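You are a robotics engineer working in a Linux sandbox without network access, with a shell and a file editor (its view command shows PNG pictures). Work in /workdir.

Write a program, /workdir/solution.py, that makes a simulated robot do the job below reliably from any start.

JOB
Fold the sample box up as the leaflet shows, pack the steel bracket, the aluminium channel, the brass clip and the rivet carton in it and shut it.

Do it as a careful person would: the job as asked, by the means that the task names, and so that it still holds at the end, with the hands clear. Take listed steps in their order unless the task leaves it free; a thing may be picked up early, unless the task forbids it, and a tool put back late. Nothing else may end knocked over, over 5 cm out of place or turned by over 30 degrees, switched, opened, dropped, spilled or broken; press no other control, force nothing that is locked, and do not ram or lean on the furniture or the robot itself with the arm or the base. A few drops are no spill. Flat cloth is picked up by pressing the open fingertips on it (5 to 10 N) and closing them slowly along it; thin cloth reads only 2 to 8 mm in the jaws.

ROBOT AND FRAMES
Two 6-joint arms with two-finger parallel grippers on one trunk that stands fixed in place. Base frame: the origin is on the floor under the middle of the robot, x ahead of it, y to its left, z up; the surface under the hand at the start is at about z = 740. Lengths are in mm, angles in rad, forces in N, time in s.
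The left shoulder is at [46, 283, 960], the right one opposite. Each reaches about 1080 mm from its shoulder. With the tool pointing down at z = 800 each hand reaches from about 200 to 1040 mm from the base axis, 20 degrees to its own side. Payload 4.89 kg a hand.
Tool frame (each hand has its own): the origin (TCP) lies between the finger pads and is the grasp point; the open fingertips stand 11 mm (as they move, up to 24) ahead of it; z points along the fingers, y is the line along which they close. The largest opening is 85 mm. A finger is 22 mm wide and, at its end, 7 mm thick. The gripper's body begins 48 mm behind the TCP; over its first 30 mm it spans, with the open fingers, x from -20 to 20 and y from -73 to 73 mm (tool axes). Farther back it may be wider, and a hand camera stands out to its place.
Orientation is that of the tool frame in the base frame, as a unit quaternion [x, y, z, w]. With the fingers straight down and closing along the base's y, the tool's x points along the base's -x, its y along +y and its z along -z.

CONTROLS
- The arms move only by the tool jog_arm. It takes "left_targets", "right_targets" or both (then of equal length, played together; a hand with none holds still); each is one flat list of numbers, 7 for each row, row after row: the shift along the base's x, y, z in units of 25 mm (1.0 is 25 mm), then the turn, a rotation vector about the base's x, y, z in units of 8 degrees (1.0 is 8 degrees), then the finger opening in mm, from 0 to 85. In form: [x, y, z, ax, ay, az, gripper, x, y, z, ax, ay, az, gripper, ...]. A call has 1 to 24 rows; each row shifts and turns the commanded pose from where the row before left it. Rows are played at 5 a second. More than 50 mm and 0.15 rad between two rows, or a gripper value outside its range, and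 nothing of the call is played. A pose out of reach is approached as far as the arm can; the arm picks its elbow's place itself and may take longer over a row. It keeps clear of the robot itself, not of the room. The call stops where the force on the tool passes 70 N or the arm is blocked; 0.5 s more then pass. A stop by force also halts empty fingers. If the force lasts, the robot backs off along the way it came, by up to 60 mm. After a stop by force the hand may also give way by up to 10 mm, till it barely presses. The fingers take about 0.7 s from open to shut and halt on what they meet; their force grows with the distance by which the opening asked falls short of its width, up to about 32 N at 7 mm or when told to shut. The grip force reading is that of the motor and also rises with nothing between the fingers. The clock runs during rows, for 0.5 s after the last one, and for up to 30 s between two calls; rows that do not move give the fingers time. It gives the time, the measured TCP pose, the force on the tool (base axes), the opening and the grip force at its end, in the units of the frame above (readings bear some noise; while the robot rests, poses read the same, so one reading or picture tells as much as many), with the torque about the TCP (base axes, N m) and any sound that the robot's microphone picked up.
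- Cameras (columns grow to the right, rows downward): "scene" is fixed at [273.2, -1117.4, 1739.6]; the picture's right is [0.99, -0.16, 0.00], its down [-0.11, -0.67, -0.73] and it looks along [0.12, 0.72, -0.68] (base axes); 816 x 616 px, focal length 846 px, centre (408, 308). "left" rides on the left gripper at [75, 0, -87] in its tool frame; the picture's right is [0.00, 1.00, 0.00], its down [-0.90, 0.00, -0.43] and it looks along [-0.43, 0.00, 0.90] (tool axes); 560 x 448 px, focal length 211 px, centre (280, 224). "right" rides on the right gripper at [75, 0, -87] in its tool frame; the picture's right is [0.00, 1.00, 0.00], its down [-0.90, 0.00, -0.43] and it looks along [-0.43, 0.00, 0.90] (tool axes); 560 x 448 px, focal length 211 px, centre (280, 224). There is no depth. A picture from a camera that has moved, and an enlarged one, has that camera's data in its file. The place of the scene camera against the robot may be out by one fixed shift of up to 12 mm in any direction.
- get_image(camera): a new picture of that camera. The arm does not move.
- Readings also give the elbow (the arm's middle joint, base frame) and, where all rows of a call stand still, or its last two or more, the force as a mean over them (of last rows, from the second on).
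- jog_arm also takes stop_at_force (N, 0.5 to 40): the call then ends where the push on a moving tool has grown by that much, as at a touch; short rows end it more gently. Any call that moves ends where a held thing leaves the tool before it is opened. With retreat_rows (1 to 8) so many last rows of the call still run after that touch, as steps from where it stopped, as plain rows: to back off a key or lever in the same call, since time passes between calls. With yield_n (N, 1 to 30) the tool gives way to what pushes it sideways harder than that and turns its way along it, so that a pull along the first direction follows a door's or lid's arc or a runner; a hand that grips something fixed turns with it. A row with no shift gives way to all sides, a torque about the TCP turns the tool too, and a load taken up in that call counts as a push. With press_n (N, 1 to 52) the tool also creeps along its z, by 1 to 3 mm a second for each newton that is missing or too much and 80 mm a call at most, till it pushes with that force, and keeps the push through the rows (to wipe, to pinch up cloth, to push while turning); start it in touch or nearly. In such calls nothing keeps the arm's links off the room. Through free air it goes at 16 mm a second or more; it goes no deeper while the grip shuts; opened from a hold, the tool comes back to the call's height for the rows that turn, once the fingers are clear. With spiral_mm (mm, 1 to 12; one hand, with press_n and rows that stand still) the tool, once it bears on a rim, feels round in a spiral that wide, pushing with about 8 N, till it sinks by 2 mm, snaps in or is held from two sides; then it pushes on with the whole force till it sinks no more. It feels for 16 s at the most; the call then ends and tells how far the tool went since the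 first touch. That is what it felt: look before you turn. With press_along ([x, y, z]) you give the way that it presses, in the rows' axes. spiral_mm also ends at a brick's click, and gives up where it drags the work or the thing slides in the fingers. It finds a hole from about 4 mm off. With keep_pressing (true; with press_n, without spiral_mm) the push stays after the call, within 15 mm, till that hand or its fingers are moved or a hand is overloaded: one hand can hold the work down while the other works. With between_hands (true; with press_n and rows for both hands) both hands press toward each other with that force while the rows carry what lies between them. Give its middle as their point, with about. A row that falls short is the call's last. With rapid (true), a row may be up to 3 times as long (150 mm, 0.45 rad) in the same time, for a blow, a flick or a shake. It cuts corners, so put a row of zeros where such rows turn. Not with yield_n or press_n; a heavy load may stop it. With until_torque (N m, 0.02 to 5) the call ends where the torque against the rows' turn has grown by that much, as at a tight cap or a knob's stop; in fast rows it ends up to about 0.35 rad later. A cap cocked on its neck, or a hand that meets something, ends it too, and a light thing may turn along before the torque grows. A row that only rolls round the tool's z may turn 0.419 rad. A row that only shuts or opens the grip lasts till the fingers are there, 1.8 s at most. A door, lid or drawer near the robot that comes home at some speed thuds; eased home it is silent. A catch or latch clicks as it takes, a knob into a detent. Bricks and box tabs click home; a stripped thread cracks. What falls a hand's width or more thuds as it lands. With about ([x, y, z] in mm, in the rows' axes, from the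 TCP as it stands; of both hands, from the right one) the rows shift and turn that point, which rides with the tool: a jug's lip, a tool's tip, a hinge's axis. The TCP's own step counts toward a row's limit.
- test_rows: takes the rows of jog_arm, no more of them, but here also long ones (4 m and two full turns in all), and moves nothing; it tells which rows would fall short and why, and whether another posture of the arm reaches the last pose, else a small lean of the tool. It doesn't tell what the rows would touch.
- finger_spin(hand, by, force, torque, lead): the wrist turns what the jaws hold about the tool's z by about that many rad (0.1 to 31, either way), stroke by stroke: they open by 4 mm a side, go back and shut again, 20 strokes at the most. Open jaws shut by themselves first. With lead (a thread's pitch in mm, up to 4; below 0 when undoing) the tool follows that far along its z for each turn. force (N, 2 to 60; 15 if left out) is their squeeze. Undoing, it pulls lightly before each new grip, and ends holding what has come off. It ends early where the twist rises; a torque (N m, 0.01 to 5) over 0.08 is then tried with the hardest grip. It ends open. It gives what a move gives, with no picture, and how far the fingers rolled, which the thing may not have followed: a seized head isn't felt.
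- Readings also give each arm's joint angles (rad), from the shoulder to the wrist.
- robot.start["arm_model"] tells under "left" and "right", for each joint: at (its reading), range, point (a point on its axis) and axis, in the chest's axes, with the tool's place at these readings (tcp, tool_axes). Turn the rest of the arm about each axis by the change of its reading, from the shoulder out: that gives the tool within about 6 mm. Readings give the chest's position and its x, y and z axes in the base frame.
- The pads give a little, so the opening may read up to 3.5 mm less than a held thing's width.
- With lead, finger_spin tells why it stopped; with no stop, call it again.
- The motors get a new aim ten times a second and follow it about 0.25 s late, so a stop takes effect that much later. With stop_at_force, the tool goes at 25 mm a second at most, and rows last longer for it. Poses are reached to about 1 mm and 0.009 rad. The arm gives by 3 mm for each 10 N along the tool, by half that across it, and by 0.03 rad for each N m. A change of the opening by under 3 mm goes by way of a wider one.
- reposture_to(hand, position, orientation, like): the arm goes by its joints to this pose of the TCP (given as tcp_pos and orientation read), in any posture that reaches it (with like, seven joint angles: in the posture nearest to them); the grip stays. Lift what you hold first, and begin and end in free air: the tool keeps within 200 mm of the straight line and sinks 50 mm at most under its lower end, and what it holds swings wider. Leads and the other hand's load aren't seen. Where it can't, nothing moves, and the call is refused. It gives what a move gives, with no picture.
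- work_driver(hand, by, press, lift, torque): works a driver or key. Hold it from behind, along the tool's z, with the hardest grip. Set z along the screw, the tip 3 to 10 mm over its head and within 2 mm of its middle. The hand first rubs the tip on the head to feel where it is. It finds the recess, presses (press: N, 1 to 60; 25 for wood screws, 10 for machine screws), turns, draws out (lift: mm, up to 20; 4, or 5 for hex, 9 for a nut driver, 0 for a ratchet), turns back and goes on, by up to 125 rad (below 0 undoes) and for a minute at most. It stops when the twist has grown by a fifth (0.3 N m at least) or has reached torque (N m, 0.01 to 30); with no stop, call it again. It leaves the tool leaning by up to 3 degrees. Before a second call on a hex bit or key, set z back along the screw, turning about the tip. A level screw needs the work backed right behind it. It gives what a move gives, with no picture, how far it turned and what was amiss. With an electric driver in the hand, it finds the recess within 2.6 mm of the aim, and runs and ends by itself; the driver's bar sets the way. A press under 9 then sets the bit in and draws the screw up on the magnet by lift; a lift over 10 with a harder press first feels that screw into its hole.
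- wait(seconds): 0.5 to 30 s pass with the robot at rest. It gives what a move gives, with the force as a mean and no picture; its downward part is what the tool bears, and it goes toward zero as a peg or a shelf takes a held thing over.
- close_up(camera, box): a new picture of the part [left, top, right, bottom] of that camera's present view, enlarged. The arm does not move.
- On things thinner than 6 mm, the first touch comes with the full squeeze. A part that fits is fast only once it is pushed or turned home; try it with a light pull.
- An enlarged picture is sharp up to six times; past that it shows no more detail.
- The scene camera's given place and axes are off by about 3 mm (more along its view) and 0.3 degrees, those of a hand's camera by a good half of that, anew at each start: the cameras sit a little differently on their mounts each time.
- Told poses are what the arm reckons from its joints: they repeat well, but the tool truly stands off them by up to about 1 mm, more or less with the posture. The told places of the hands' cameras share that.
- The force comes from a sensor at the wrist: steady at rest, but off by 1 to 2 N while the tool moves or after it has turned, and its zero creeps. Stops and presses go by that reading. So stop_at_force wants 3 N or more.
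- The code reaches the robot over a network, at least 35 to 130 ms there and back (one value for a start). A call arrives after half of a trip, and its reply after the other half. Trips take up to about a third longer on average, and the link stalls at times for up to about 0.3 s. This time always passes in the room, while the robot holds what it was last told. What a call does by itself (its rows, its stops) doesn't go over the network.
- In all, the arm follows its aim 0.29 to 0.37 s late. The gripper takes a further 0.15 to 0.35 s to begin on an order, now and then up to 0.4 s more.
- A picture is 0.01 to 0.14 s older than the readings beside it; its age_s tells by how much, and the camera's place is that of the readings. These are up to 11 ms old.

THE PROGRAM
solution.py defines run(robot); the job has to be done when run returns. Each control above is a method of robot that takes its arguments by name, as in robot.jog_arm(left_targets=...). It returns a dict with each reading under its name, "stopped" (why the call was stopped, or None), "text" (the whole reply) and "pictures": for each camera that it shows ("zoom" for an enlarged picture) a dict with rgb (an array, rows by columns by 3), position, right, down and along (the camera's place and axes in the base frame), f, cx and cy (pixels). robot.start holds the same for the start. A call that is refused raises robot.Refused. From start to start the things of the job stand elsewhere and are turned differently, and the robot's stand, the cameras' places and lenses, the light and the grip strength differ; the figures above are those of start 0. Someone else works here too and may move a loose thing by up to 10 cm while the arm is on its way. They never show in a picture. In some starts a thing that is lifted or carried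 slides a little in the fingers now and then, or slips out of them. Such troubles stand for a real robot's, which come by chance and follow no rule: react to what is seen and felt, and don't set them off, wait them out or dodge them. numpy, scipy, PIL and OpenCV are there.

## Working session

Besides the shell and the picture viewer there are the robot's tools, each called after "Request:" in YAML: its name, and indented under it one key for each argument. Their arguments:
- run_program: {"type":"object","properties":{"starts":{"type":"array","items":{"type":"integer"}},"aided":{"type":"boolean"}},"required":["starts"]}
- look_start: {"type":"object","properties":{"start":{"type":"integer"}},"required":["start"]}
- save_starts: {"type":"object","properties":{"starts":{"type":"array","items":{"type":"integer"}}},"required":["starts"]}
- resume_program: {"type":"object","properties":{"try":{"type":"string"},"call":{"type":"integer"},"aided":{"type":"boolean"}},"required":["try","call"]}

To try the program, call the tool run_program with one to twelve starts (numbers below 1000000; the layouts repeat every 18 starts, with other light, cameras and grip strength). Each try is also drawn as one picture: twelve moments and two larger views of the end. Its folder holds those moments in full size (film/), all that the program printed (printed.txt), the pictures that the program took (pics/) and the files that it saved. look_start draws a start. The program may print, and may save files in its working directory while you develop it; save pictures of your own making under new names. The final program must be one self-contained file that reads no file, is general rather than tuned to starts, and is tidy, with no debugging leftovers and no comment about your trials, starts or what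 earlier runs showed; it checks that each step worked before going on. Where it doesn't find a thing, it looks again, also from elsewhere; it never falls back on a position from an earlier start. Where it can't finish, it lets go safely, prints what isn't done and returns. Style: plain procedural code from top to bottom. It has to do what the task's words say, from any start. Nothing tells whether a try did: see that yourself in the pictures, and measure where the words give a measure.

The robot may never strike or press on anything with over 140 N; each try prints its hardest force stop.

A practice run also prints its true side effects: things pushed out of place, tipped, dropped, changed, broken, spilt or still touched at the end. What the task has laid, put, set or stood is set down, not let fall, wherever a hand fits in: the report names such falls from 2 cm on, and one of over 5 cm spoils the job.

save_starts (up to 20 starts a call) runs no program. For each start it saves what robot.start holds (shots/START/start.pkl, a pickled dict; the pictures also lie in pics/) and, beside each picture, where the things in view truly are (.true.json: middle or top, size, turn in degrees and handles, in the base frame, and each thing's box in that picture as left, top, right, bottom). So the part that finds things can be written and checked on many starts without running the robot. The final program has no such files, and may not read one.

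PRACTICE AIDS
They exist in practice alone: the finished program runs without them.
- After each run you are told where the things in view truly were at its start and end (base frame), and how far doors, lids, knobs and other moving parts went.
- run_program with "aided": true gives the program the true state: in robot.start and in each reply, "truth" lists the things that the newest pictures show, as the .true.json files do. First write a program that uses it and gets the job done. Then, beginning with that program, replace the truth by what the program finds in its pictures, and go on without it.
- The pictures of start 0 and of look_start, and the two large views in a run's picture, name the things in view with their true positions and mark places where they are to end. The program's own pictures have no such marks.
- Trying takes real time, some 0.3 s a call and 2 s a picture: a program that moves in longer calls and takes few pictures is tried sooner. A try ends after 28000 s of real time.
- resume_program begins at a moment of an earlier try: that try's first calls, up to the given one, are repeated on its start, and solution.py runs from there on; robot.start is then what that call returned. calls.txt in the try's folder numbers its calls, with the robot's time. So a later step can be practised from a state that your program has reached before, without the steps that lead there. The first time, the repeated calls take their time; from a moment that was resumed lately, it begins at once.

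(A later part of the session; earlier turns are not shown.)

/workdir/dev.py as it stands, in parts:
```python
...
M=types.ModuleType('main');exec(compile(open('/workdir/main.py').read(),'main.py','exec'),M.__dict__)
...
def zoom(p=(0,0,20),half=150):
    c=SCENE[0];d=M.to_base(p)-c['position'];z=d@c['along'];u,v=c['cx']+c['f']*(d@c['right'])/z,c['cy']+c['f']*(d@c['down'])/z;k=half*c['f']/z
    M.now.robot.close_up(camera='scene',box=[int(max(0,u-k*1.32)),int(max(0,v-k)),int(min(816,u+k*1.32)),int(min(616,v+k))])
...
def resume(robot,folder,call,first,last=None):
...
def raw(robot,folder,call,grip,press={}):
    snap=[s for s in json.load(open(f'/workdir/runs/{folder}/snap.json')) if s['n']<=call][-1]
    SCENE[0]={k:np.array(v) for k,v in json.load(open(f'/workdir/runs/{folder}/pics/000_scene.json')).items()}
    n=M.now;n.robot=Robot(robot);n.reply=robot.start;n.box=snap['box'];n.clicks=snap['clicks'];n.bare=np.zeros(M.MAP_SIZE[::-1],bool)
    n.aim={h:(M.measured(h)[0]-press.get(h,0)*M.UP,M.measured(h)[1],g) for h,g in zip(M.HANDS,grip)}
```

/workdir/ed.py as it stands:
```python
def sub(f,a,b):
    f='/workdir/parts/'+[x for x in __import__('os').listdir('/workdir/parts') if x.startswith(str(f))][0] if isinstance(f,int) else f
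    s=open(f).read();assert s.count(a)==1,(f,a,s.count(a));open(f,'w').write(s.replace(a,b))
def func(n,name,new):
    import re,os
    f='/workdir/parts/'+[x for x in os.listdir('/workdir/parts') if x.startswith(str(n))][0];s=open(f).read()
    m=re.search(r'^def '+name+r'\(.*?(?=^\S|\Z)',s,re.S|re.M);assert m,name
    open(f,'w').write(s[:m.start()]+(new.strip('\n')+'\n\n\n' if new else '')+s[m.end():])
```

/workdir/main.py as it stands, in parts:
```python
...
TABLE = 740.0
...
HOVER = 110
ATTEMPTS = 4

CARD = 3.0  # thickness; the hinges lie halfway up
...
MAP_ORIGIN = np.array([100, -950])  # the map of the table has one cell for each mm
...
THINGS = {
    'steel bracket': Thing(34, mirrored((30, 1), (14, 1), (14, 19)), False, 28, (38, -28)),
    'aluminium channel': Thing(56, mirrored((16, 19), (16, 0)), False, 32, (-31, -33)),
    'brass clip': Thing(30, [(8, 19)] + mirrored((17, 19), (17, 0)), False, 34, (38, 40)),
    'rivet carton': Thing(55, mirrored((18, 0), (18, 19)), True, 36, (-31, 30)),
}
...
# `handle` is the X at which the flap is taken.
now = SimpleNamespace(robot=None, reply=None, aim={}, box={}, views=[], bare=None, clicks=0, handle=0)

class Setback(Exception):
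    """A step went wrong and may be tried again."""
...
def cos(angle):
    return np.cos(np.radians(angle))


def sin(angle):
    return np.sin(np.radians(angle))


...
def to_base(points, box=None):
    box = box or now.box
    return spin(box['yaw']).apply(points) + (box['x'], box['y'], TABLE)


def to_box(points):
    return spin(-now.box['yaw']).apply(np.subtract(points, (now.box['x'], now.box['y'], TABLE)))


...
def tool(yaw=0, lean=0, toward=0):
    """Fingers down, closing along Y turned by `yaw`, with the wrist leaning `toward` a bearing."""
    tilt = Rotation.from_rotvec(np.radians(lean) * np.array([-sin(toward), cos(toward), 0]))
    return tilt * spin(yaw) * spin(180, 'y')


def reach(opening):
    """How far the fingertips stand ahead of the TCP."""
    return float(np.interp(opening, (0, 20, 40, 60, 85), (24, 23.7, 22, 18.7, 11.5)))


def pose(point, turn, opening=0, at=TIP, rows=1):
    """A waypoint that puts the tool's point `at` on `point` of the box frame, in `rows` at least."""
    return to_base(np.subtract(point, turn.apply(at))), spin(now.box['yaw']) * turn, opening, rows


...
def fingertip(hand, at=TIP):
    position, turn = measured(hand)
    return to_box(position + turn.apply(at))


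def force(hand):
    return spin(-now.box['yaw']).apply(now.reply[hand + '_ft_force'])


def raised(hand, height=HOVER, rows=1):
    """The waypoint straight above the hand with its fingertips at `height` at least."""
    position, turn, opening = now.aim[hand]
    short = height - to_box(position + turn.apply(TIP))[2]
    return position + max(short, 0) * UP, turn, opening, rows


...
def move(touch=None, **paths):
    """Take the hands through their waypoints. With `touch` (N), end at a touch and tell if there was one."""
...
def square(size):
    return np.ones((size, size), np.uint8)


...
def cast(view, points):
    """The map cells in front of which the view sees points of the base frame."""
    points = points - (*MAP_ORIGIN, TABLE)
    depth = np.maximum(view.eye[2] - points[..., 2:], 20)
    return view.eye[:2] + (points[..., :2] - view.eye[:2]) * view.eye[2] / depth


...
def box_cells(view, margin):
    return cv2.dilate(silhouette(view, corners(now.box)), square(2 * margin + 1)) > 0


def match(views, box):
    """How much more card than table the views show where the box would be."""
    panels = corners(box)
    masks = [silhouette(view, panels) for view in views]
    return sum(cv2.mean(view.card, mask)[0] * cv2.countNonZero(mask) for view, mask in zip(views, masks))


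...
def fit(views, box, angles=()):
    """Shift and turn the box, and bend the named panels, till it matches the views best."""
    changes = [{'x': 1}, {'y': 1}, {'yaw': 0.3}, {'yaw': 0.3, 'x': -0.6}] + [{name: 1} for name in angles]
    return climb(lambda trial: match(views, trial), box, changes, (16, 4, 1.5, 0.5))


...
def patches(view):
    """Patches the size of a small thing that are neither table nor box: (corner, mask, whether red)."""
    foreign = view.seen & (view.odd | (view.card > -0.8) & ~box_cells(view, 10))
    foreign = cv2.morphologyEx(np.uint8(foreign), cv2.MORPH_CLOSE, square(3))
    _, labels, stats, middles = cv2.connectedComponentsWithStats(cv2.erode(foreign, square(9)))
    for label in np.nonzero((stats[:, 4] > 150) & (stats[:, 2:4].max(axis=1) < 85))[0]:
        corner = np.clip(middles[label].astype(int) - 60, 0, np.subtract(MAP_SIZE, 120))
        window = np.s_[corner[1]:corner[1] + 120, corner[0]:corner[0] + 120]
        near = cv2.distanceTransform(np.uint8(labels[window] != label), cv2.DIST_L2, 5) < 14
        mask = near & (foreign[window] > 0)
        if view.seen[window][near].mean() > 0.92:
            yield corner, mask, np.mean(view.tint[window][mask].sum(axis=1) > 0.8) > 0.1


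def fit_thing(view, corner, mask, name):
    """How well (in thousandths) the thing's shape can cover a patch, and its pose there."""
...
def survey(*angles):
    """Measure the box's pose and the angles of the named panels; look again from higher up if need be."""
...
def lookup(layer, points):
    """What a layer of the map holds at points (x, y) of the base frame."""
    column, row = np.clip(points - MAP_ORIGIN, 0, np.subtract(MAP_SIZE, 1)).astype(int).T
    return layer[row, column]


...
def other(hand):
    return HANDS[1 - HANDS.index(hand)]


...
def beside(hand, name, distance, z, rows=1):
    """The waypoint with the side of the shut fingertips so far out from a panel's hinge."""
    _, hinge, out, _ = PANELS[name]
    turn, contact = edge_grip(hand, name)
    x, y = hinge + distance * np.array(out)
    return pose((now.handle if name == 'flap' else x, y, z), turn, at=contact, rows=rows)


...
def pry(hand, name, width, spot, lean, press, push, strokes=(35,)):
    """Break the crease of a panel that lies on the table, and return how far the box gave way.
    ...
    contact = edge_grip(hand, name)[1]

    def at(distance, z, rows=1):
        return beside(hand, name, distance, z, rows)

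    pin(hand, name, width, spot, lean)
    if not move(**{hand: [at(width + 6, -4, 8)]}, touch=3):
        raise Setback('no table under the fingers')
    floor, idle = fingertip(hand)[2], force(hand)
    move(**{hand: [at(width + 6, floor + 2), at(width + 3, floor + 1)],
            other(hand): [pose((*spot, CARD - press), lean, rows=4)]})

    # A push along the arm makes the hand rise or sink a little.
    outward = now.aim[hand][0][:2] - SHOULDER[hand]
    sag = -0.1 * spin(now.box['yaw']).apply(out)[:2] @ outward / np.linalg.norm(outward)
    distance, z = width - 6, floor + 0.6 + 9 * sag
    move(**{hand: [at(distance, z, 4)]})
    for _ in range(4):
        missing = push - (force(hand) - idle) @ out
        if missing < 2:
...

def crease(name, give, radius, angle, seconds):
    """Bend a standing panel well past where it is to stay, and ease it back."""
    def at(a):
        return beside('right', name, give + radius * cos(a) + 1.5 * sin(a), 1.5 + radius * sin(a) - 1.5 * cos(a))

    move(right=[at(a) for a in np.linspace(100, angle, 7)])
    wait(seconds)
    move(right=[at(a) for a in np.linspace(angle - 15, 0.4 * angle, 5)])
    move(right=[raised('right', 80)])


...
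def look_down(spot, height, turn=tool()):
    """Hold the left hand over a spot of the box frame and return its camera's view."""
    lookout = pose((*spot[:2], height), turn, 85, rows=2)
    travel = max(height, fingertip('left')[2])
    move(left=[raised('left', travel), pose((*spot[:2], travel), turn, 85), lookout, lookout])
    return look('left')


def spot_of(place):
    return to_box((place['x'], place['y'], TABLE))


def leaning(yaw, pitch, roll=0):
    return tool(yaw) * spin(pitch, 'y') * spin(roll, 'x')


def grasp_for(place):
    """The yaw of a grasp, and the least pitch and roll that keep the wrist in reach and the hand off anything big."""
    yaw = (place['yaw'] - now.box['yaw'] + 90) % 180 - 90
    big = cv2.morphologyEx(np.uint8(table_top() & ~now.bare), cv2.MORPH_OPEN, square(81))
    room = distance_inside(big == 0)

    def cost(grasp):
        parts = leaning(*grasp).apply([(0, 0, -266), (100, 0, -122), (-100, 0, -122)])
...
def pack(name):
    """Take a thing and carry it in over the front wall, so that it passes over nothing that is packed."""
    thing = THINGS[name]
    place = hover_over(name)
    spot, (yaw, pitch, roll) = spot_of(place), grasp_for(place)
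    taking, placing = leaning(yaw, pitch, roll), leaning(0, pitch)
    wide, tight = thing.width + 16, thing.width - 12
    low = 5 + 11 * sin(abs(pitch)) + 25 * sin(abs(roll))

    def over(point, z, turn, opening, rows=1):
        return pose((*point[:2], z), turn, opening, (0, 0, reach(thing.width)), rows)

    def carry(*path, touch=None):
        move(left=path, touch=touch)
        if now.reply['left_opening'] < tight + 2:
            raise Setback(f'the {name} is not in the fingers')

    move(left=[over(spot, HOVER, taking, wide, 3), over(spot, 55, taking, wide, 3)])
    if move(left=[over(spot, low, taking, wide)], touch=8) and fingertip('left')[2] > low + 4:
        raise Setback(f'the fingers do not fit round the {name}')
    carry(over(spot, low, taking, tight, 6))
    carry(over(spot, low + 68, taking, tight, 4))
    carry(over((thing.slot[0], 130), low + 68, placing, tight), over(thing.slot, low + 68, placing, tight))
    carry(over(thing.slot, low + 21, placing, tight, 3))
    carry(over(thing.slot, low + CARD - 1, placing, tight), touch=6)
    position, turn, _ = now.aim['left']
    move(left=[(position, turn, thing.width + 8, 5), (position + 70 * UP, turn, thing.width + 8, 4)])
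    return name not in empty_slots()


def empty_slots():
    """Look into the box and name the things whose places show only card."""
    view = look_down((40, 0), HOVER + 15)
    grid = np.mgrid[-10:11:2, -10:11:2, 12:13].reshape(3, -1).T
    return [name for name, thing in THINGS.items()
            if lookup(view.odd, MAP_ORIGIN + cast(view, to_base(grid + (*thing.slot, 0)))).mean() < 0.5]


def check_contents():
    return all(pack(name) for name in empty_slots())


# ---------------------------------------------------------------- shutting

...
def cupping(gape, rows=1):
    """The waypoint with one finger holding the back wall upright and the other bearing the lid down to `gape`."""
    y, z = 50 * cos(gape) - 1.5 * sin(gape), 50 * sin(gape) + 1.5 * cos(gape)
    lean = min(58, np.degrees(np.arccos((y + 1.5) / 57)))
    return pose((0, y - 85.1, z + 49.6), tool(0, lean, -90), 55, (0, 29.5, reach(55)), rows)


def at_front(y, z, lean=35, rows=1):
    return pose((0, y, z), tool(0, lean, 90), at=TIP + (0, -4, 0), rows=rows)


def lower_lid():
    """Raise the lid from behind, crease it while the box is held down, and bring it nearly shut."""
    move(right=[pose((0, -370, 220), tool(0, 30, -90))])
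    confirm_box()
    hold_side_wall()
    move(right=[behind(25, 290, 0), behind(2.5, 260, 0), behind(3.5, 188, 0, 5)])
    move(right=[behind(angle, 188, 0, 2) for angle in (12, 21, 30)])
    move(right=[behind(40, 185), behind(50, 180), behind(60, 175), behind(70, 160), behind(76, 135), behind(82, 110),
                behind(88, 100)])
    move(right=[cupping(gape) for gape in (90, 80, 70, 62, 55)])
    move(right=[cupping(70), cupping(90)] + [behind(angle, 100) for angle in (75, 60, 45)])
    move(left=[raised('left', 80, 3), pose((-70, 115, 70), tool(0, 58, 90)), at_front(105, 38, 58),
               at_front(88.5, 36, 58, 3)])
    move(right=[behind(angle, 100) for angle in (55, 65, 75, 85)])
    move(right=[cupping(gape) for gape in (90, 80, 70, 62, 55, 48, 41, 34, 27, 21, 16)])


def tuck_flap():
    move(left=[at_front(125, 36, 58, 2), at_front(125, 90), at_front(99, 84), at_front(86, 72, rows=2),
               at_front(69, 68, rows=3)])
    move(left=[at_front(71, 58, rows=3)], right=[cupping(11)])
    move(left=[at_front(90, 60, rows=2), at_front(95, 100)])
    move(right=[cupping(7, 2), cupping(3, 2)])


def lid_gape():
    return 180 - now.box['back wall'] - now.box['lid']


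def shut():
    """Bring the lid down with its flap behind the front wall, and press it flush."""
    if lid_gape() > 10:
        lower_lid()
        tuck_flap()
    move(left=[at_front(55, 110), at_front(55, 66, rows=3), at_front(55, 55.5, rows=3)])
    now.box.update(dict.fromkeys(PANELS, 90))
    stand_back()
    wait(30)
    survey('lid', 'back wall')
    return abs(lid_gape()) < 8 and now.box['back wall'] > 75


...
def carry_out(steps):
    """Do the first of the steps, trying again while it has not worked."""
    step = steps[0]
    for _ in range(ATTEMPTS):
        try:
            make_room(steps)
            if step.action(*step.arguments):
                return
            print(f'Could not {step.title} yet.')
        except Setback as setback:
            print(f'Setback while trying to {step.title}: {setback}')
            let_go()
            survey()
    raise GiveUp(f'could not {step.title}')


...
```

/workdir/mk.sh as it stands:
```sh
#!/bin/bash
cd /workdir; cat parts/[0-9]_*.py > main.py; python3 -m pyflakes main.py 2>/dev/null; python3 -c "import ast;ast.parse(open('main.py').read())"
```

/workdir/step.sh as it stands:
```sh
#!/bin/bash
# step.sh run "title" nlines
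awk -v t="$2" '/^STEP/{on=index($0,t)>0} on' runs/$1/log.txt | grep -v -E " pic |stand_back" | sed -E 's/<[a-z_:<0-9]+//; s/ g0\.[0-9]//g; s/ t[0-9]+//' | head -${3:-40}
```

```bash
cd /workdir && cat > e1.py <<'E'
from ed import *
sub(3,"""    foreign = view.seen & (view.odd | (view.card > -0.8) & ~box_cells(view, 10))
    foreign = cv2.morphologyEx(np.uint8(foreign), cv2.MORPH_CLOSE, square(3))
""","""    # Glare can give brass the colour of card.
    stray = (cv2.erode(np.uint8(view.card > -0.8), square(7)) > 0) & ~box_cells(view, 10)
    foreign = cv2.morphologyEx(np.uint8(view.seen & (view.odd | stray)), cv2.MORPH_CLOSE, square(3))
""")
func(3,'sight','''
def spot_of(place):
    return to_box((place['x'], place['y'], TABLE))


def sight(view):
    """The poses of the things that a view shows, by name. What is packed is only looked for in the box."""
    found = []
    for corner, mask, red in patches(view):
        fits = [(*fit_thing(view, corner, mask, name), name) for name, thing in THINGS.items() if thing.red == red]
        fits = [(overlap, place, name) for overlap, place, name in fits
                if overlap > 680 and (name not in now.packed or np.abs(spot_of(place)).max() < 80)]
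        found += sorted(fits, key=itemgetter(0))[-1:]
    return {name: place for _, place, name in sorted(found, key=itemgetter(0))}
''')
func(6,'spot_of','')
func(6,'empty_slots','''
def look_inside():
    """Note which things are at their places in the box."""
    view = look_down((40, 0), HOVER + 15)
    grid = np.mgrid[-10:11:2, -10:11:2, 12:13].reshape(3, -1).T
    places = sight(view)
    now.packed = set()
    for name, thing in THINGS.items():
        covered = lookup(view.odd, MAP_ORIGIN + cast(view, to_base(grid + (*thing.slot, 0)))).mean() > 0.25
        if covered or name in places and np.linalg.norm(spot_of(places[name])[:2] - thing.slot) < 15:
            now.packed.add(name)
''')
func(6,'check_contents','''
def check_contents():
    look_inside()
    return all(name in now.packed or pack(name) for name in THINGS)
''')
sub(6,"    return name not in empty_slots()\n","    look_inside()\n    return name in now.packed\n")
sub(1,"""now = SimpleNamespace(robot=None, reply=None, aim={}, box={}, views=[], bare=None, clicks=0, handle=0)""","""now = SimpleNamespace(robot=None, reply=None, aim={}, box={}, views=[], bare=None, clicks=0, handle=0, packed=set())""")
E
python3 e1.py; ./mk.sh; cat > solution.py <<'E'
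import sys; sys.path.insert(0,'/workdir')
from dev import *
def run(robot):
    raw(robot,'048_start29',202,(0,0))
    for lean,op in ((0,0),(0,3),(3,0),(0,0)):
        turn=M.tool(0,lean,180);out=[]
        def at(y,z,rows=1): return M.pose((-133.5,y,z),turn,op,rows=rows)
        for i in range(14):
            y=-228+(i%3-1)*0.5;m=0
            try:
                M.move(right=[at(y,7,3)]);M.move(right=[at(y,-4,8)],touch=3);m=M.force('right')[2];z=M.fingertip('right')[2]
                for k in range(3): M.move(right=[at(y,z-1.5+k*0.6,5)]);m=max(m,M.force('right')[2])
            except M.Setback as e: m=-70
            out.append(round(m))
        print(lean,op,out)
E
```

```text
(no output)
```

Request:
resume_program:
  try: "048_start29"
  call: 202

```text
start 29: the program ran to its end; ended at 798 s after 263 calls; force stops 6, the hardest at 70 N; side effects: sample box lid is still touched; picture: runs/051_start29/film.png
truly, at the start (base frame, mm): sample box middle [360.0, -126.0, 741.0], turned 179.0 degrees; steel bracket middle [235.0, 87.0, 749.0], turned 15.0 degrees; sample box inside top [360.0, -127.0, 743.0], turned 179.0 degrees; aluminium channel middle [300.0, 259.0, 749.0], turned 23.0 degrees; brass clip middle [338.0, 188.0, 749.0], turned -140.0 degrees; rivet carton middle [420.0, 226.0, 749.0], turned 143.0 degrees; box leaflet middle [717.0, -172.0, 873.0], turned -103.0 degrees; sample box left side middle [466.0, -128.0, 741.0], turned to 0.0 degrees (shut 90.0, open 0.0); sample box left front ear middle [468.0, -16.0, 741.0], turned to -0.0 degrees (shut 90.0, open 0.0); sample box left back ear middle [463.0, -239.0, 741.0], turned to 0.0 degrees (shut 90.0, open 0.0); sample box front wall middle [363.0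, -15.0, 741.0], turned to -0.0 degrees (shut 90.0, open 0.0); sample box back wall middle [357.0, -236.0, 741.0], turned to -0.0 degrees (shut 90.0, open 0.0); sample box left lid wing middle [450.0, -348.0, 741.0], turned to 0.0 degrees (shut 90.0, open 0.0); sample box wall top middle [364.0, 12.0, 741.0], turned to -0.0 degrees (shut 90.0, open 0.0); sample box inner wall middle [364.0, 39.0, 741.0], turned to 0.0 degrees (shut 90.0, open 0.0)
truly, at the end (base frame, mm): sample box middle [449.0, -85.0, 755.0], turned -174.0 degrees; steel bracket middle [235.0, 87.0, 749.0], turned 15.0 degrees; sample box inside top [449.0, -87.0, 756.0], turned -174.0 degrees; aluminium channel middle [300.0, 259.0, 749.0], turned 23.0 degrees; brass clip middle [338.0, 188.0, 749.0], turned -140.0 degrees; rivet carton middle [420.0, 226.0, 749.0], turned 143.0 degrees; sample box left lid wing middle [547.0, -294.0, 762.0], turned to 94.8 degrees (shut 90.0, open 0.0); sample box right lid wing middle [376.0, -312.0, 744.0], turned to 0.3 degrees (shut 90.0, open 0.0); sample box lid middle [471.0, -299.0, 743.0], turned to 1.7 degrees (shut 90.0, open 0.0); sample box back wall middle [460.0, -194.0, 742.0], turned to 8.3 degrees (shut 90.0, open 0.0); sample box lid flap middle [481.0, -396.0, 755.0], turned to 30.4 degrees (shut 90.0, open 0.0); sample box left back ear middle [512.0, -162.0, 766.0], turned to 95.1 degrees (shut 90.0, open 0.0); sample box right back ear middle [404.0, -174.0, 766.0], turned to 95.0 degrees (shut 90.0, open 0.0); sample box left side middle [530.0, -80.0, 779.0], turned to 90.6 degrees (shut 90.0, open 0.0); sample box right side middle [369.0, -97.0, 779.0], turned to 91.0 degrees (shut 90.0, open 0.0); box leaflet middle [717.0, -172.0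, 873.0], turned -103.0 degrees
truly, parts that move: sample box left side turns from 90 (shut) to 0 (open) degrees: 0 at the start, 0 to 158 on the way, 90.6 at the end; sample box left front ear turns from 90 (shut) to 0 (open) degrees: -0 at the start, -69.4 to 166.6 on the way, 89.6 at the end; sample box left back ear turns from 90 (shut) to 0 (open) degrees: 0 at the start, -69.4 to 170.9 on the way, 95.1 at the end; sample box front wall turns from 90 (shut) to 0 (open) degrees: -0 at the start, -0 to 90.6 on the way, 89.4 at the end; sample box back wall turns from 90 (shut) to 0 (open) degrees: -0 at the start, -0.2 to 11.9 on the way, 8.3 at the end; sample box left lid wing turns from 90 (shut) to 0 (open) degrees: 0 at the start, 0 to 169.6 on the way, 94.8 at the end; sample box wall top turns from 90 (shut) to 0 (open) degrees: -0 at the start, -0 to 97.7 on the way, 93.1 at the end; sample box inner wall turns from 90 (shut) to 0 (open) degrees: 0 at the start, 0 to 111 on the way, 86 at the end
0 0 [7, 5, 4, 7, 4, 4, 5, 8, 3, 4, 6, 4, 7, 4]
0 3 [4, 3, 7, 3, 4, 4, 4, 8, 7, 4, 7, 5, -70, -70]
3 0 [6, 5, 4, 4, 4, 3, 5, -70, -70, 4, 4, 4, 6, 8]
0 0 [5, 4, 4, -70, 4, 3, 5, 5, 4, -70, 7, 5, 4, 4]
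```

```bash
cd /workdir && grep -B2 -A2 "limit" runs/051_start29/log.txt | cut -c1-130 | head -40; cat runs/04[78]*/log.txt | grep -E "pry:55[56]" | grep -oE " [lr]\([^)]*\)" | sed 's/.*,//; s/)//' | sort -n | uniq -c | tr '\n' ' ' | tr -s ' '; grep -m1 -A0 "" runs/051_start29/calls.txt; ls runs/051_start29
```

```text
131 t584  r(-132.8,-228.5,6.4) e(0.7,-0.0,-0.6) F(0.8,-0.3,0.1) g2.0
132 t586  r(-131.1,-228.8,6.3) e(2.2,-0.3,10.3) F(6.1,-0.8,6.5) g2.0
   ! stopped in row 7 (right hand): the force on the tool passed its limit at 70 N (the readings are from after the stop); the com
133 t587  r(-132.2,-228.7,0.9) e(1.4,-0.7,-6.1) F(1.5,0.6,2.2) g2.0
   ! stopped in row 1 (right hand): the force on the tool passed its limit at 70 N (the readings are from after the stop); the com
134 t588  r(-134.3,-228.3,6.3) e(-0.9,0.3,-0.7) F(-0.9,1.0,-0.6) g0.0
135 t590  r(-134.2,-228.5,0.5) e(-0.8,0.0,4.5) F(-0.3,-0.6,2.3) g0.0
--
170 t647  r(-133.5,-227.2,2.4) e(-0.0,0.8,6.4) F(0.5,-0.0,2.1) g0.0
171 t648  r(-133.6,-227.2,0.6) e(-0.1,0.8,-0.3) F(1.1,-0.4,0.2) g0.0
   ! stopped in row 1 (right hand): the force on the tool passed its limit at 70 N (the readings are from after the stop); the com
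172 t648  r(-133.6,-227.2,0.6) e(-0.0,0.3,-6.4) F(-0.2,-1.2,0.0) g0.0
   ! stopped in row 1 (right hand): the force on the tool passed its limit at 70 N (the readings are from after the stop); the com
173 t650  r(-133.5,-227.9,6.6) e(0.0,0.6,-0.4) F(-0.0,-0.1,0.4) g0.0
174 t652  r(-133.8,-227.9,0.5) e(-0.3,0.6,4.5) F(-0.7,-0.7,0.6) g0.0
--
214 t718  r(-134.2,-227.3,0.1) e(-0.7,1.1,4.1) F(0.1,-0.4,-0.4) g0.0
215 t720  r(-133.4,-228.7,0.1) e(0.1,-0.3,1.5) F(-0.1,-0.2,0.4) g0.0
   ! stopped in row 5 (right hand): the force on the tool passed its limit at 70 N (the readings are from after the stop); the com
216 t722  r(-133.4,-227.6,7.2) e(0.1,0.3,0.2) F(-0.6,-0.2,-1.0) g0.0
217 t724  r(-133.3,-227.5,0.1) e(0.2,0.4,4.1) F(-0.2,-0.9,0.5) g0.0
--
242 t765  r(-134.6,-228.2,0.4) e(-0.9,0.2,4.4) F(-2.7,-0.6,-3.5) g0.0
243 t766  r(-133.2,-228.3,0.1) e(0.3,0.1,1.2) F(-1.0,-0.3,-0.1) g0.0
   ! stopped in row 1 (right hand): the force on the tool passed its limit at 70 N (the readings are from after the stop); the com
244 t767  r(-133.4,-228.5,6.7) e(0.0,-0.6,-0.3) F(-0.3,-0.8,-0.6) g0.0
245 t769  r(-132.8,-228.4,1.3) e(0.6,-0.4,5.3) F(2.9,-0.9,2.2) g0.0
 3 -0.7 1 -0.6 2 -0.5 3 -0.4 2 -0.3 12 -0.2 19 -0.1 11 0.0 10 0.1 4 0.2 1 0.3 2 0.4 2 4.9 2 5.0 2 5.1 4 5.2 6 5.3 1 5.6 2 5.8 2 5.9 1 6.0 2 6.1 5 6.2 2 6.3 8 6.4 7 6.5 9 6.6 4 6.7 2 6.8 1 6.9 4 7.0 2 7.1 5 7.2 2 7.3 2 7.4 2 7.5 2 7.6 2 7.8 3 8.0 2 8.1 1 8.2 2 8.3 1 8.4 2 8.6 1 8.8 1 9.0 1 9.1 1 9.3 1 9.6 1 9.8 1 113.5 1 113.6 1 113.7 1 113.8 2 113.9 6 114.0 1 114.1 1 114.2 6 114.3 5 114.4 6 114.5 7 114.6 2 114.8 4 114.9 5 115.0 1 115.1 1 115.3 2 115.5 2 115.6 2 115.7 2 115.9 1 116.0 1 116.3 1 116.6 1 116.8 1 117.1 2 160.4 1 160.5 1 161.0 1 161.6 1 162.2 2 162.4 1 162.7 2 162.8 1 163.0 1 163.1 1 163.4 1 164.3 1 164.4 1 164.8 1 164.9 3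 165.2 1 165.7 1 166.6 1 167.6 1 169.3 2 170.2 1 170.7 2 170.9 1 171.7 1 172.2 1 172.5 1 173.4 1 173.6 1 174.7 1 1.1 s jog_arm
calls.txt
film
film.png
log.txt
printed.txt
solution.py
```

```bash
cd /workdir && for s in 24 26; do ./step.sh 048_start$s "steel" 22 | cut -c1-130; done
```

```text
STEP 222 pack the steel bracket
223 look_down:770 l(-77.6,252.2,279.6) e(-0.1,-0.8,-0.4) F(1.2,2.5,-1.5) g85.1
225 look_down:770 l(0.9,320.1,110.1) e(-0.3,-1.0,0.1) F(1.8,3.5,-1.4) g85.1
227 pack:830 l(1.2,318.9,53.8) e(-0.2,-0.9,-0.2) F(1.8,3.4,-1.4) g43.9
228 pack:831 l(1.2,319.0,3.8) e(-0.2,-0.8,-0.2) F(-0.3,-0.2,-0.1) g43.9
229 carry:826 l(1.2,319.0,3.8) e(-0.2,-0.8,-0.2) F(-0.3,-0.1,-0.1) g15.8
SAY Setback while trying to pack the steel bracket: the steel bracket is not in the fingers
SURVEY 232 box(507,-224,2.1) err(1.8,0.6,-0.9) tilt0 far front ear:95/90 near front ear:95/90
233 look_down:770 l(-77.8,252.8,279.5) e(-0.3,-0.3,-0.5) F(-0.2,-1.2,0.2) g85.1
235 look_down:770 l(60.0,307.0,109.9) e(0.2,-0.2,-0.1) F(-0.4,0.4,0.1) g85.1
237 pack:830 l(60.7,305.0,54.1) e(0.5,-0.4,0.1) F(-0.1,-0.1,0.3) g43.9
238 pack:831 l(60.3,305.2,3.8) e(0.1,-0.2,-0.2) F(0.5,0.1,-0.1) g43.9
239 carry:826 l(60.3,305.1,3.8) e(0.1,-0.3,-0.2) F(0.4,0.3,-0.5) g30.0
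240 carry:826 l(60.1,305.2,72.0) e(-0.1,-0.1,-0.0) F(-0.1,0.4,-1.4) g30.0
241 carry:826 l(37.7,-28.6,71.7) e(-0.4,-0.5,-0.3) F(-0.3,-0.7,-0.5) g30.0
242 carry:826 l(38.0,-28.4,24.7) e(0.0,-0.3,-0.3) F(-0.4,-0.8,-0.4) g30.0
243 carry:826 l(38.1,-28.5,6.9) e(0.0,-0.4,0.9) F(0.0,0.0,1.8) g30.0
244 pack:839 l(38.3,-28.4,75.4) e(0.2,-0.3,-0.6) F(-0.3,-0.1,-0.7) g36.0
245 look_down:770 l(39.8,-0.3,125.2) e(-0.1,-0.2,0.2) F(0.5,-0.4,-0.3) g85.1
STEP 223 pack the steel bracket
224 look_down:770 l(-60.3,244.6,278.3) e(-0.4,-0.3,-1.7) F(1.8,-0.0,-1.6) g84.7
226 look_down:770 l(-119.8,189.8,108.8) e(-1.0,-0.4,-1.2) F(0.6,0.1,-0.4) g84.7
228 pack:830 l(-119.2,191.0,53.6) e(-0.1,-0.6,-0.4) F(0.6,-0.1,-1.0) g44.1
229 pack:831 l(-119.4,191.3,3.0) e(-0.3,-0.4,-1.0) F(-0.0,0.1,0.4) g44.1
230 carry:826 l(-119.4,191.2,3.0) e(-0.3,-0.4,-1.0) F(0.6,0.2,0.5) g29.9
231 carry:826 l(-119.5,191.4,71.6) e(-0.4,-0.3,-0.4) F(0.2,0.4,-0.6) g29.9
232 carry:826 l(-57.8,167.3,71.3) e(-95.7,195.2,-0.7) F(0.9,-0.5,-0.8) g15.9
   ! stopped in row 4 (left hand): the held thing left the tool; the commanded pose is now the measured one
233 carry:826 l(37.0,-27.0,71.5) e(-1.0,1.0,-0.5) F(1.0,0.6,-0.7) g15.9 r(39.6,-228.0,226.1) e(-0.3,1.1,0.1) F(0.2,-0.1,-0.2) g84.
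SAY Setback while trying to pack the steel bracket: the steel bracket is not in the fingers
SURVEY 236 box(454,-43,-6.0) err(-0.1,-2.4,0.0) tilt0 far front ear:105/90 far back ear:100/94 near front ear:95/90 inner wall:90/
237 look_down:770 l(-61.2,246.0,280.0) e(-1.2,0.9,0.0) F(0.8,-0.1,-0.7) g84.7
239 look_down:770 l(-119.0,191.5,110.1) e(-1.9,1.0,0.1) F(0.5,-0.1,0.1) g84.7
241 pack:830 l(-120.1,192.9,54.2) e(-2.6,0.7,0.2) F(0.3,0.2,-0.3) g44.1
242 pack:831 l(-119.4,193.1,4.1) e(-1.9,0.9,0.1) F(-0.3,-0.1,0.1) g44.1
243 carry:826 l(-119.5,193.1,4.2) e(-1.9,0.9,0.2) F(0.5,-0.4,0.2) g29.9
244 carry:826 l(-119.7,193.2,72.2) e(-2.2,0.9,0.2) F(0.4,-0.1,-1.0) g29.9
245 carry:826 l(36.5,-27.4,71.8) e(-1.5,0.6,-0.2) F(1.3,0.0,-1.2) g29.9
246 carry:826 l(36.6,-27.4,24.8) e(-1.4,0.6,-0.2) F(1.1,0.0,-1.0) g29.9
247 carry:826 l(36.6,-27.4,7.1) e(-1.4,0.6,1.1) F(-0.7,-0.4,-0.1) g29.9
248 pack:839 l(36.6,-27.5,77.3) e(0.0,0.0,0.2) F(0.2,0.1,-1.2) g36.0
```

```bash
cd /workdir && cat > e1.py <<'E'
from ed import *
sub(6,"""48, 41, 34, 27, 21, 16)])
""","""48, 41, 34, 27, 21, 16)])
    move(left=[at_front(125, 36, 58, 2)])
""")
func(6,'tuck_flap','''
def tuck_flap():
    """Push the flap in under the lid, and lower the lid till the front wall has caught it."""
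    move(left=[at_front(125, 90, rows=3)], right=[cupping(16)])
    move(left=[at_front(99, 84), at_front(86, 72, rows=2), at_front(69, 68, rows=3)])
    move(left=[at_front(71, 58, rows=3), at_front(75, 57, rows=4)], right=[cupping(11), cupping(5.5)])
    move(left=[at_front(90, 60, rows=2), at_front(95, 100)])


def flap_is_tucked():
    views = [look_down((40, 50), HOVER + 20)]
    inside, outside = (match(views, fit(views, {**now.box, 'back wall': 90, 'lid': 83, 'flap': flap}))
                       for flap in (95, 56))
    return inside > outside
''')
sub(6,"""        tuck_flap()
    move(left=[at_front(55, 110)""","""        for _ in range(ATTEMPTS):
            tuck_flap()
            if flap_is_tucked():
                break
        else:
            raise Setback('the flap stays outside the front wall')
        move(right=[cupping(3, 2)])
    move(left=[at_front(55, 110)""")
sub(1,"ATTEMPTS = 4","ATTEMPTS = 5")
sub(5,"floor, idle = fingertip(hand)[2], force(hand)\n    move(**{hand: [at(width + 6, floor + 2), at(width + 3, floor + 1)],\n            other(hand): [pose((*spot, CARD - press), lean, rows=4)]})\n","floor, idle = min(fingertip(hand)[2], 1), force(hand)\n    move(**{hand: [at(width + 6, floor + 2), at(width + 3, floor + 1)],\n            other(hand): [pose((*spot, CARD - press), lean, rows=4)]})\n")
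E
python3 e1.py; ./mk.sh; cat > solution.py <<'E'
import sys; sys.path.insert(0,'/workdir')
from dev import *
def chk():
    v=[M.look_down((40,50),130)];o=[]
    for fl in (95,56):
        b=M.fit(v,{**M.now.box,'back wall':90,'lid':83,'flap':fl});o+=[round(M.match(v,b)),round(b['y']-M.now.box['y'],1)]
    print(o,{k:A[k] for k in('flap','lid','back wall') if k in A})
def run(robot):
    raw(robot,'048_start26',305,(0,55));y=M.now.box['y']
    M.move(right=[M.cupping(g) for g in (90, 80, 70, 62, 55, 48, 41, 34, 27, 21, 16)])
    M.move(left=[M.at_front(125, 36, 58, 2),M.at_front(125,100)])
    M.move(right=[M.cupping(11),M.cupping(5.5,3)]);chk()
    M.now.box['y']-=2
    M.tuck_flap();chk();M.zoom((0,50,50),90)
E
```

```text
(no output)
```

Request:
resume_program:
  try: "048_start26"
  call: 305
  aided: true

```text
start 26: the program ran to its end; ended at 582 s after 13 calls; force stops 0; side effects: sample box lid is still touched; picture: runs/052_start26/film.png
truly, at the start (base frame, mm): sample box middle [442.0, -80.0, 741.0], turned 179.0 degrees; steel bracket middle [354.0, 162.0, 749.0], turned -57.0 degrees; sample box inside top [442.0, -82.0, 743.0], turned 179.0 degrees; aluminium channel middle [527.0, 266.0, 749.0], turned -173.0 degrees; brass clip middle [541.0, 198.0, 749.0], turned -150.0 degrees; rivet carton middle [327.0, 260.0, 749.0], turned -30.0 degrees; sample box left side middle [548.0, -83.0, 741.0], turned to 0.0 degrees (shut 90.0, open 0.0); sample box left front ear middle [550.0, 30.0, 741.0], turned to -0.0 degrees (shut 90.0, open 0.0); sample box left back ear middle [545.0, -193.0, 741.0], turned to 0.0 degrees (shut 90.0, open 0.0); box leaflet middle [745.0, -234.0, 873.0], turned -105.0 degrees; sample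 box front wall middle [445.0, 30.0, 741.0], turned to -0.0 degrees (shut 90.0, open 0.0); sample box back wall middle [439.0, -191.0, 741.0], turned to -0.0 degrees (shut 90.0, open 0.0); sample box wall top middle [445.0, 58.0, 741.0], turned to -0.0 degrees (shut 90.0, open 0.0); sample box inner wall middle [446.0, 85.0, 741.0], turned to 0.0 degrees (shut 90.0, open 0.0); sample box right side middle [336.0, -78.0, 741.0], turned to 0.0 degrees (shut 90.0, open 0.0); sample box left lid wing middle [532.0, -302.0, 741.0], turned to 0.0 degrees (shut 90.0, open 0.0)
truly, at the end (base frame, mm): sample box middle [456.0, -42.0, 741.0], turned 174.0 degrees; sample box back wall middle [446.0, -129.0, 766.0], turned to 86.9 degrees (shut 90.0, open 0.0); sample box right back ear middle [393.0, -119.0, 765.0], turned to 89.5 degrees (shut 90.0, open 0.0); sample box lid middle [455.0, -50.0, 797.0], turned to 87.6 degrees (shut 90.0, open 0.0); sample box right lid wing middle [380.0, -37.0, 779.0], turned to 95.0 degrees (shut 90.0, open 0.0); sample box left lid wing middle [531.0, -53.0, 779.0], turned to 94.0 degrees (shut 90.0, open 0.0); sample box right side middle [375.0, -33.0, 766.0], turned to 91.5 degrees (shut 90.0, open 0.0); sample box left side middle [536.0, -50.0, 766.0], turned to 91.3 degrees (shut 90.0, open 0.0); sample box wall top middle [464.0, 41.0, 789.0], turned to 93.3 degrees (shut 90.0, open 0.0); sample box lid flap middle [463.0, 33.0, 785.0], turned to 90.2 degrees (shut 90.0, open 0.0); sample box inner wall middle [464.0, 37.0, 765.0], turned to 85.8 degrees (shut 90.0, open 0.0); sample box front wall middle [465.0, 45.0, 766.0], turned to 89.4 degrees (shut 90.0, open 0.0); box leaflet middle [745.0, -234.0, 873.0], turned -105.0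 degrees
truly, parts that move: sample box left side turns from 90 (shut) to 0 (open) degrees: 0 at the start, 0 to 91.3 on the way, 91.3 at the end; sample box left front ear turns from 90 (shut) to 0 (open) degrees: -0 at the start, -0 to -0 on the way, -0 at the end; sample box left back ear turns from 90 (shut) to 0 (open) degrees: 0 at the start, 0 to 94 on the way, 89.5 at the end; sample box front wall turns from 90 (shut) to 0 (open) degrees: -0 at the start, -0 to 89.5 on the way, 89.4 at the end; sample box back wall turns from 90 (shut) to 0 (open) degrees: -0 at the start, -0 to 90.6 on the way, 86.9 at the end; sample box wall top turns from 90 (shut) to 0 (open) degrees: -0 at the start, -0 to 93.3 on the way, 93.3 at the end; sample box inner wall turns from 90 (shut) to 0 (open) degrees: 0 at the start, 0 to 85.8 on the way, 85.8 at the end; sample box right side turns from 90 (shut) to 0 (open) degrees: 0 at the start, 0 to 91.5 on the way, 91.5 at the end
[42642, 0.0, 44226, -2.0] {'flap': 53.0, 'lid': 83.9, 'back wall': 90.6}
[42683, -1.5, 40655, -2.5] {'flap': 90.2, 'lid': 87.6, 'back wall': 86.9}
```

```bash
cd /workdir && python3 - <<'E'
from ed import *
sub(6,"    survey('lid', 'back wall')\n","    survey('lid', 'back wall', 'flap')\n")
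E
./mk.sh; for d in runs/04[78]*; do grep -B1 "heard" $d/log.txt | grep -oE "fold_front:[0-9]+|[a-z_]+:[0-9]+ |heard:.*" | cut -c1-70 | tr '\n' ' '; echo; done; grep -n "astride(" main.py | cut -c1-90; grep -E "^STEP.*front wall" runs/048_start27/log.txt;  grep -E "^SURVEY" runs/048_start27/log.txt | cut -c1-12 | tr '\n' ' '
```

```text
fold_front:673  heard: click, click 

fold_front:673  heard: click, click 
fold_front:671  heard: click, click 
fold_front:673  heard: click, click 
fold_front:674  heard: click, click 
fold_front:672  heard: click, click 
fold_front:673  heard: click, click 
fold_front:672  heard: click, click 
fold_front:672  heard: click, click 
fold_front:674  heard: click, click 
fold_front:672  heard: click, click 
675:    def astride(opening, z, outside, rows=1):
682:    move(left=[astride(36, 57, 92, 4), astride(36, 45, 90), astride(36, 8, 89, 6)])
683:    move(left=[astride(30, 8, 89, 2), astride(24, 9, 89, 2), astride(18, 11, 89, 2), a
684:               astride(3, 18, 84.5, 2), astride(3, 26, 84.5, 4)])
685:    move(left=[astride(3, 15, 84.5, 2), astride(3, 6, 84.5, 6), astride(7, 6, 86.5, 4)
686:    move(left=[astride(24, 10, 95, 4), astride(24, 62, 95), astride(0, 62, 81, 4)])
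687:    move(left=[astride(0, 42, 81, 3), astride(0, 37, 81, 3)])
STEP 99 fold and lock the front wall
SURVEY 4 box SURVEY 7 box SURVEY 24 bo SURVEY 36 bo SURVEY 56 bo SURVEY 77 bo SURVEY 88 bo SURVEY 99 bo SURVEY 127 b SURVEY 138 b SURVEY 149 b SURVEY 165 b SURVEY 186 b SURVEY 207 b SURVEY 222 b SURVEY 302 b 
```

```bash
cd /workdir && cat > solution.py <<'E'
import sys; sys.path.insert(0,'/workdir')
from dev import *
def run(robot):
    mv=M.move;skip={683,685,687}
    def move(*a,**k):
        n=sys._getframe(1).f_lineno
        if n in skip and sys._getframe(1).f_code.co_name=='fold_front': skip.remove(n);return
        return mv(*a,**k)
    M.move=move
    resume(robot,'048_start27',97,4,5)
E
```

```text
(no output)
```

Request:
resume_program:
  try: "048_start27"
  call: 97
  aided: true

```text
start 27: the program ran to its end; ended at 389 s after 106 calls; force stops 0; side effects: none; picture: runs/053_start27/film.png
truly, at the start (base frame, mm): sample box middle [430.0, -210.0, 741.0], turned -147.0 degrees; steel bracket middle [578.0, 30.0, 749.0], turned -106.0 degrees; sample box inside top [431.0, -212.0, 743.0], turned -147.0 degrees; aluminium channel middle [353.0, 173.0, 749.0], turned -65.0 degrees; brass clip middle [506.0, 150.0, 749.0], turned 36.0 degrees; rivet carton middle [411.0, 84.0, 749.0], turned 171.0 degrees; sample box back wall middle [490.0, -303.0, 741.0], turned to -0.0 degrees (shut 90.0, open 0.0); sample box left back ear middle [579.0, -245.0, 741.0], turned to 0.0 degrees (shut 90.0, open 0.0); sample box left side middle [519.0, -153.0, 741.0], turned to 0.0 degrees (shut 90.0, open 0.0); sample box right back ear middle [402.0, -360.0, 741.0], turned to 0.0 degrees (shut 90.0, open 0.0); sample box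 lid middle [548.0, -391.0, 741.0], turned to 0.0 degrees (shut 90.0, open 0.0); sample box left lid wing middle [630.0, -342.0, 741.0], turned to 0.0 degrees (shut 90.0, open 0.0); sample box right side middle [341.0, -268.0, 741.0], turned to 0.0 degrees (shut 90.0, open 0.0); sample box left front ear middle [457.0, -58.0, 741.0], turned to -0.0 degrees (shut 90.0, open 0.0); sample box front wall middle [370.0, -117.0, 741.0], turned to -0.0 degrees (shut 90.0, open 0.0); sample box right lid wing middle [470.0, -446.0, 741.0], turned to 0.0 degrees (shut 90.0, open 0.0)
truly, at the end (base frame, mm): sample box middle [465.0, -198.0, 741.0], turned -174.0 degrees; steel bracket middle [578.0, 30.0, 749.0], turned -106.0 degrees; sample box inside top [465.0, -199.0, 743.0], turned -174.0 degrees; aluminium channel middle [353.0, 173.0, 749.0], turned -65.0 degrees; brass clip middle [506.0, 150.0, 749.0], turned 36.0 degrees; rivet carton middle [411.0, 84.0, 749.0], turned 171.0 degrees; sample box inner wall middle [451.0, -74.0, 781.0], turned to 28.9 degrees (shut 90.0, open 0.0); sample box left front ear middle [512.0, -111.0, 769.0], turned to 93.6 degrees (shut 90.0, open 0.0); sample box wall top middle [450.0, -65.0, 756.0], turned to 71.6 degrees (shut 90.0, open 0.0); sample box right front ear middle [401.0, -123.0, 769.0], turned to 93.9 degrees (shut 90.0, open 0.0); sample box front wall middle [453.0, -88.0, 747.0], turned to 12.7 degrees (shut 90.0, open 0.0); sample box lid middle [489.0, -413.0, 742.0], turned to -0.1 degrees (shut 90.0, open 0.0); sample box left lid wing middle [584.0, -405.0, 742.0], turned to 0.1 degrees (shut 90.0, open 0.0); sample box lid flap middle [500.0, -510.0, 752.0], turned to 31.0 degrees (shut 90.0, open 0.0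); sample box left side middle [549.0, -188.0, 765.0], turned to 81.9 degrees (shut 90.0, open 0.0); sample box left back ear middle [577.0, -291.0, 763.0], turned to -37.1 degrees (shut 90.0, open 0.0)
truly, parts that move: sample box back wall turns from 90 (shut) to 0 (open) degrees: -0 at the start, -0.1 to 0.3 on the way, 0.1 at the end; sample box left back ear turns from 90 (shut) to 0 (open) degrees: 0 at the start, -68.5 to 0 on the way, -37.1 at the end; sample box left side turns from 90 (shut) to 0 (open) degrees: 0 at the start, 0 to 157.7 on the way, 81.9 at the end; sample box right back ear turns from 90 (shut) to 0 (open) degrees: 0 at the start, -72.2 to 0.1 on the way, -39.9 at the end; sample box lid turns from 90 (shut) to 0 (open) degrees: 0 at the start, -0.3 to 0.1 on the way, -0.1 at the end; sample box left lid wing turns from 90 (shut) to 0 (open) degrees: 0 at the start, 0 to 0.1 on the way, 0.1 at the end; sample box right side turns from 90 (shut) to 0 (open) degrees: 0 at the start, -0.1 to 158.8 on the way, 82.4 at the end; sample box left front ear turns from 90 (shut) to 0 (open) degrees: -0 at the start, -68.6 to 168.2 on the way, 93.6 at the end
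Could not fold and lock the front wall yet.
Could not fold and lock the front wall yet.
Could not fold and lock the front wall yet.
Could not fold and lock the front wall yet.
Could not fold and lock the front wall yet.
Stopped: could not fold and lock the front wall. Not done: fold and lock the front wall
```

```bash
cd /workdir && grep -E "SURVEY|SAY|heard|  T" runs/053*/log.txt | cut -c1-200
```

```text
   T  far front ear=93; near front ear=94; flap=31; far side=84; far back ear=-38;
SURVEY 3 box(462,-197,5.7) err(1.0,1.4,-0.3) tilt0 
   T  near side=90; near back ear=-40;
   T  inner wall=30; wall top=53; far front ear=89; front wall=51; near front ear=89; far side=91;
SURVEY 29 box(462,-197,6.3) err(0.3,0.9,0.3) tilt0 far front ear:95/89 near front ear:95/89 inner wall:52/30 wall top:36/53
SAY Could not fold and lock the front wall yet.
   T  far front ear=94; wall top=77; front wall=26; near front ear=94; far side=82;
SURVEY 48 box(463,-197,6.1) err(0.1,1.4,0.2) tilt0 far side:90/82 inner wall:42/30 wall top:70/77
SAY Could not fold and lock the front wall yet.
   T  near side=82;
   T  wall top=76; front wall=14;
SURVEY 67 box(465,-195,5.8) err(1.5,2.9,-0.2) tilt0 far side:90/82 near side:90/82 inner wall:137/30 wall top:22/76 front wall:31/14
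SAY Could not fold and lock the front wall yet.
   T  wall top=73;
SURVEY 86 box(466,-195,6.0) err(1.7,2.9,0.0) tilt0 far side:90/82 near side:90/82 inner wall:137/30 wall top:18/73 front wall:30/14
SAY Could not fold and lock the front wall yet.
   T  wall top=72;
SURVEY 105 box(465,-195,6.2) err(0.4,3.4,0.2) tilt0 far side:90/82 near side:90/82 inner wall:134/30 wall top:26/72 front wall:30/14
SAY Could not fold and lock the front wall yet.
SAY Stopped: could not fold and lock the front wall. Not done: fold and lock the front wall
```

```bash
cd /workdir && cat > e1.py <<'E'
from ed import *
func(5,'fold_front','''
def astride(opening, z, outside, rows=1, lean=0):
    """The waypoint with the fingers on both sides of the front wall, the outer one at Y = `outside`."""
    return pose((0, outside, z), tool(0, lean, 90), opening, (0, opening / 2, reach(opening)), rows)


def roll_front():
    """Raise the front wall, roll it over the ears and get the left fingers astride it."""
    lean = tool(0, 35, -90)
    pin_middle = [pose((0, 0, 12), lean), pose((0, 0, -6), lean, rows=3)]
    if now.box['front wall'] > 15:
        move(left=[astride(36, HOVER, 150, lean=45)], right=[pose((0, 0, HOVER), lean)])
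        move(left=[astride(36, 22, 150, lean=45)], right=pin_middle)
        move(left=[astride(36, 34, 112, 4, 45), astride(36, 40, 89, 4, 45), astride(36, 40, 89, 8)])
        return
    give = pry('left', 'front wall', 101.4, (0, -40), lean, press=7, push=8, strokes=(8, 35))

    def over(a, radius):
        distance, z = round_hinge(a, radius)
        return beside('left', 'front wall', give + distance, 48 + z)

    move(left=[beside('left', 'front wall', give + 95 * cos(a), 3 + 95 * sin(a)) for a in (45, 55, 65, 78)])
    move(left=[over(90, 40)] + [over(a, 38) for a in (105, 120, 135)] + [over(a, 34) for a in (150, 165, 175)])
    move(left=[pose((0, 66, 56), tool())], right=[raised('right', 20)])
    move(right=pin_middle)
    move(left=[astride(36, 57, 92, 4), astride(36, 45, 90)])


def fold_front():
    """Roll the front wall over, pinch it double and press its tabs into the slots."""
    roll_front()
    move(left=[astride(36, 8, 89, 6)])
    move(left=[astride(30, 8, 89, 2), astride(24, 9, 89, 2), astride(18, 11, 89, 2), astride(12, 14, 89, 2),
               astride(3, 18, 84.5, 2), astride(3, 26, 84.5, 4)])
    move(left=[astride(3, 15, 84.5, 2), astride(3, 6, 84.5, 6), astride(7, 6, 86.5, 4), astride(7, 2.5, 86.5, 4)])
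    move(left=[astride(24, 10, 95, 4), astride(24, 62, 95), astride(0, 62, 81, 4)])
    move(left=[astride(0, 42, 81, 3), astride(0, 37, 81, 3)])
    move(left=[raised('left', rows=3)])
    now.box.update({'front wall': 90, 'wall top': 90, 'inner wall': 90, 'far side': 90, 'near side': 90})
    if now.clicks < 2:
        survey('front wall', 'wall top', 'inner wall')
        return False
    survey('front wall')
    return now.box['front wall'] > 75
''')
sub(5,"def crease(name,",'''def round_hinge(angle, radius):
    """How far out from its hinge, and how high, a point on a panel's outer face stands."""
    return radius * cos(angle) + CARD / 2 * sin(angle), radius * sin(angle) + CARD / 2 * (1 - cos(angle))


def crease(name,''')
sub(5,"""        return beside('right', name, give + radius * cos(a) + 1.5 * sin(a), 1.5 + radius * sin(a) - 1.5 * cos(a))
""","""        distance, z = round_hinge(a, radius)
        return beside('right', name, give + distance, z)
""")
E
python3 e1.py; ./mk.sh; n=$(grep -n "astride(30, 8" main.py | cut -d: -f1); sed -i "s/skip={.*}/skip={$n,$((n+2)),$((n+4))}/" solution.py
```

```text
(no output)
```

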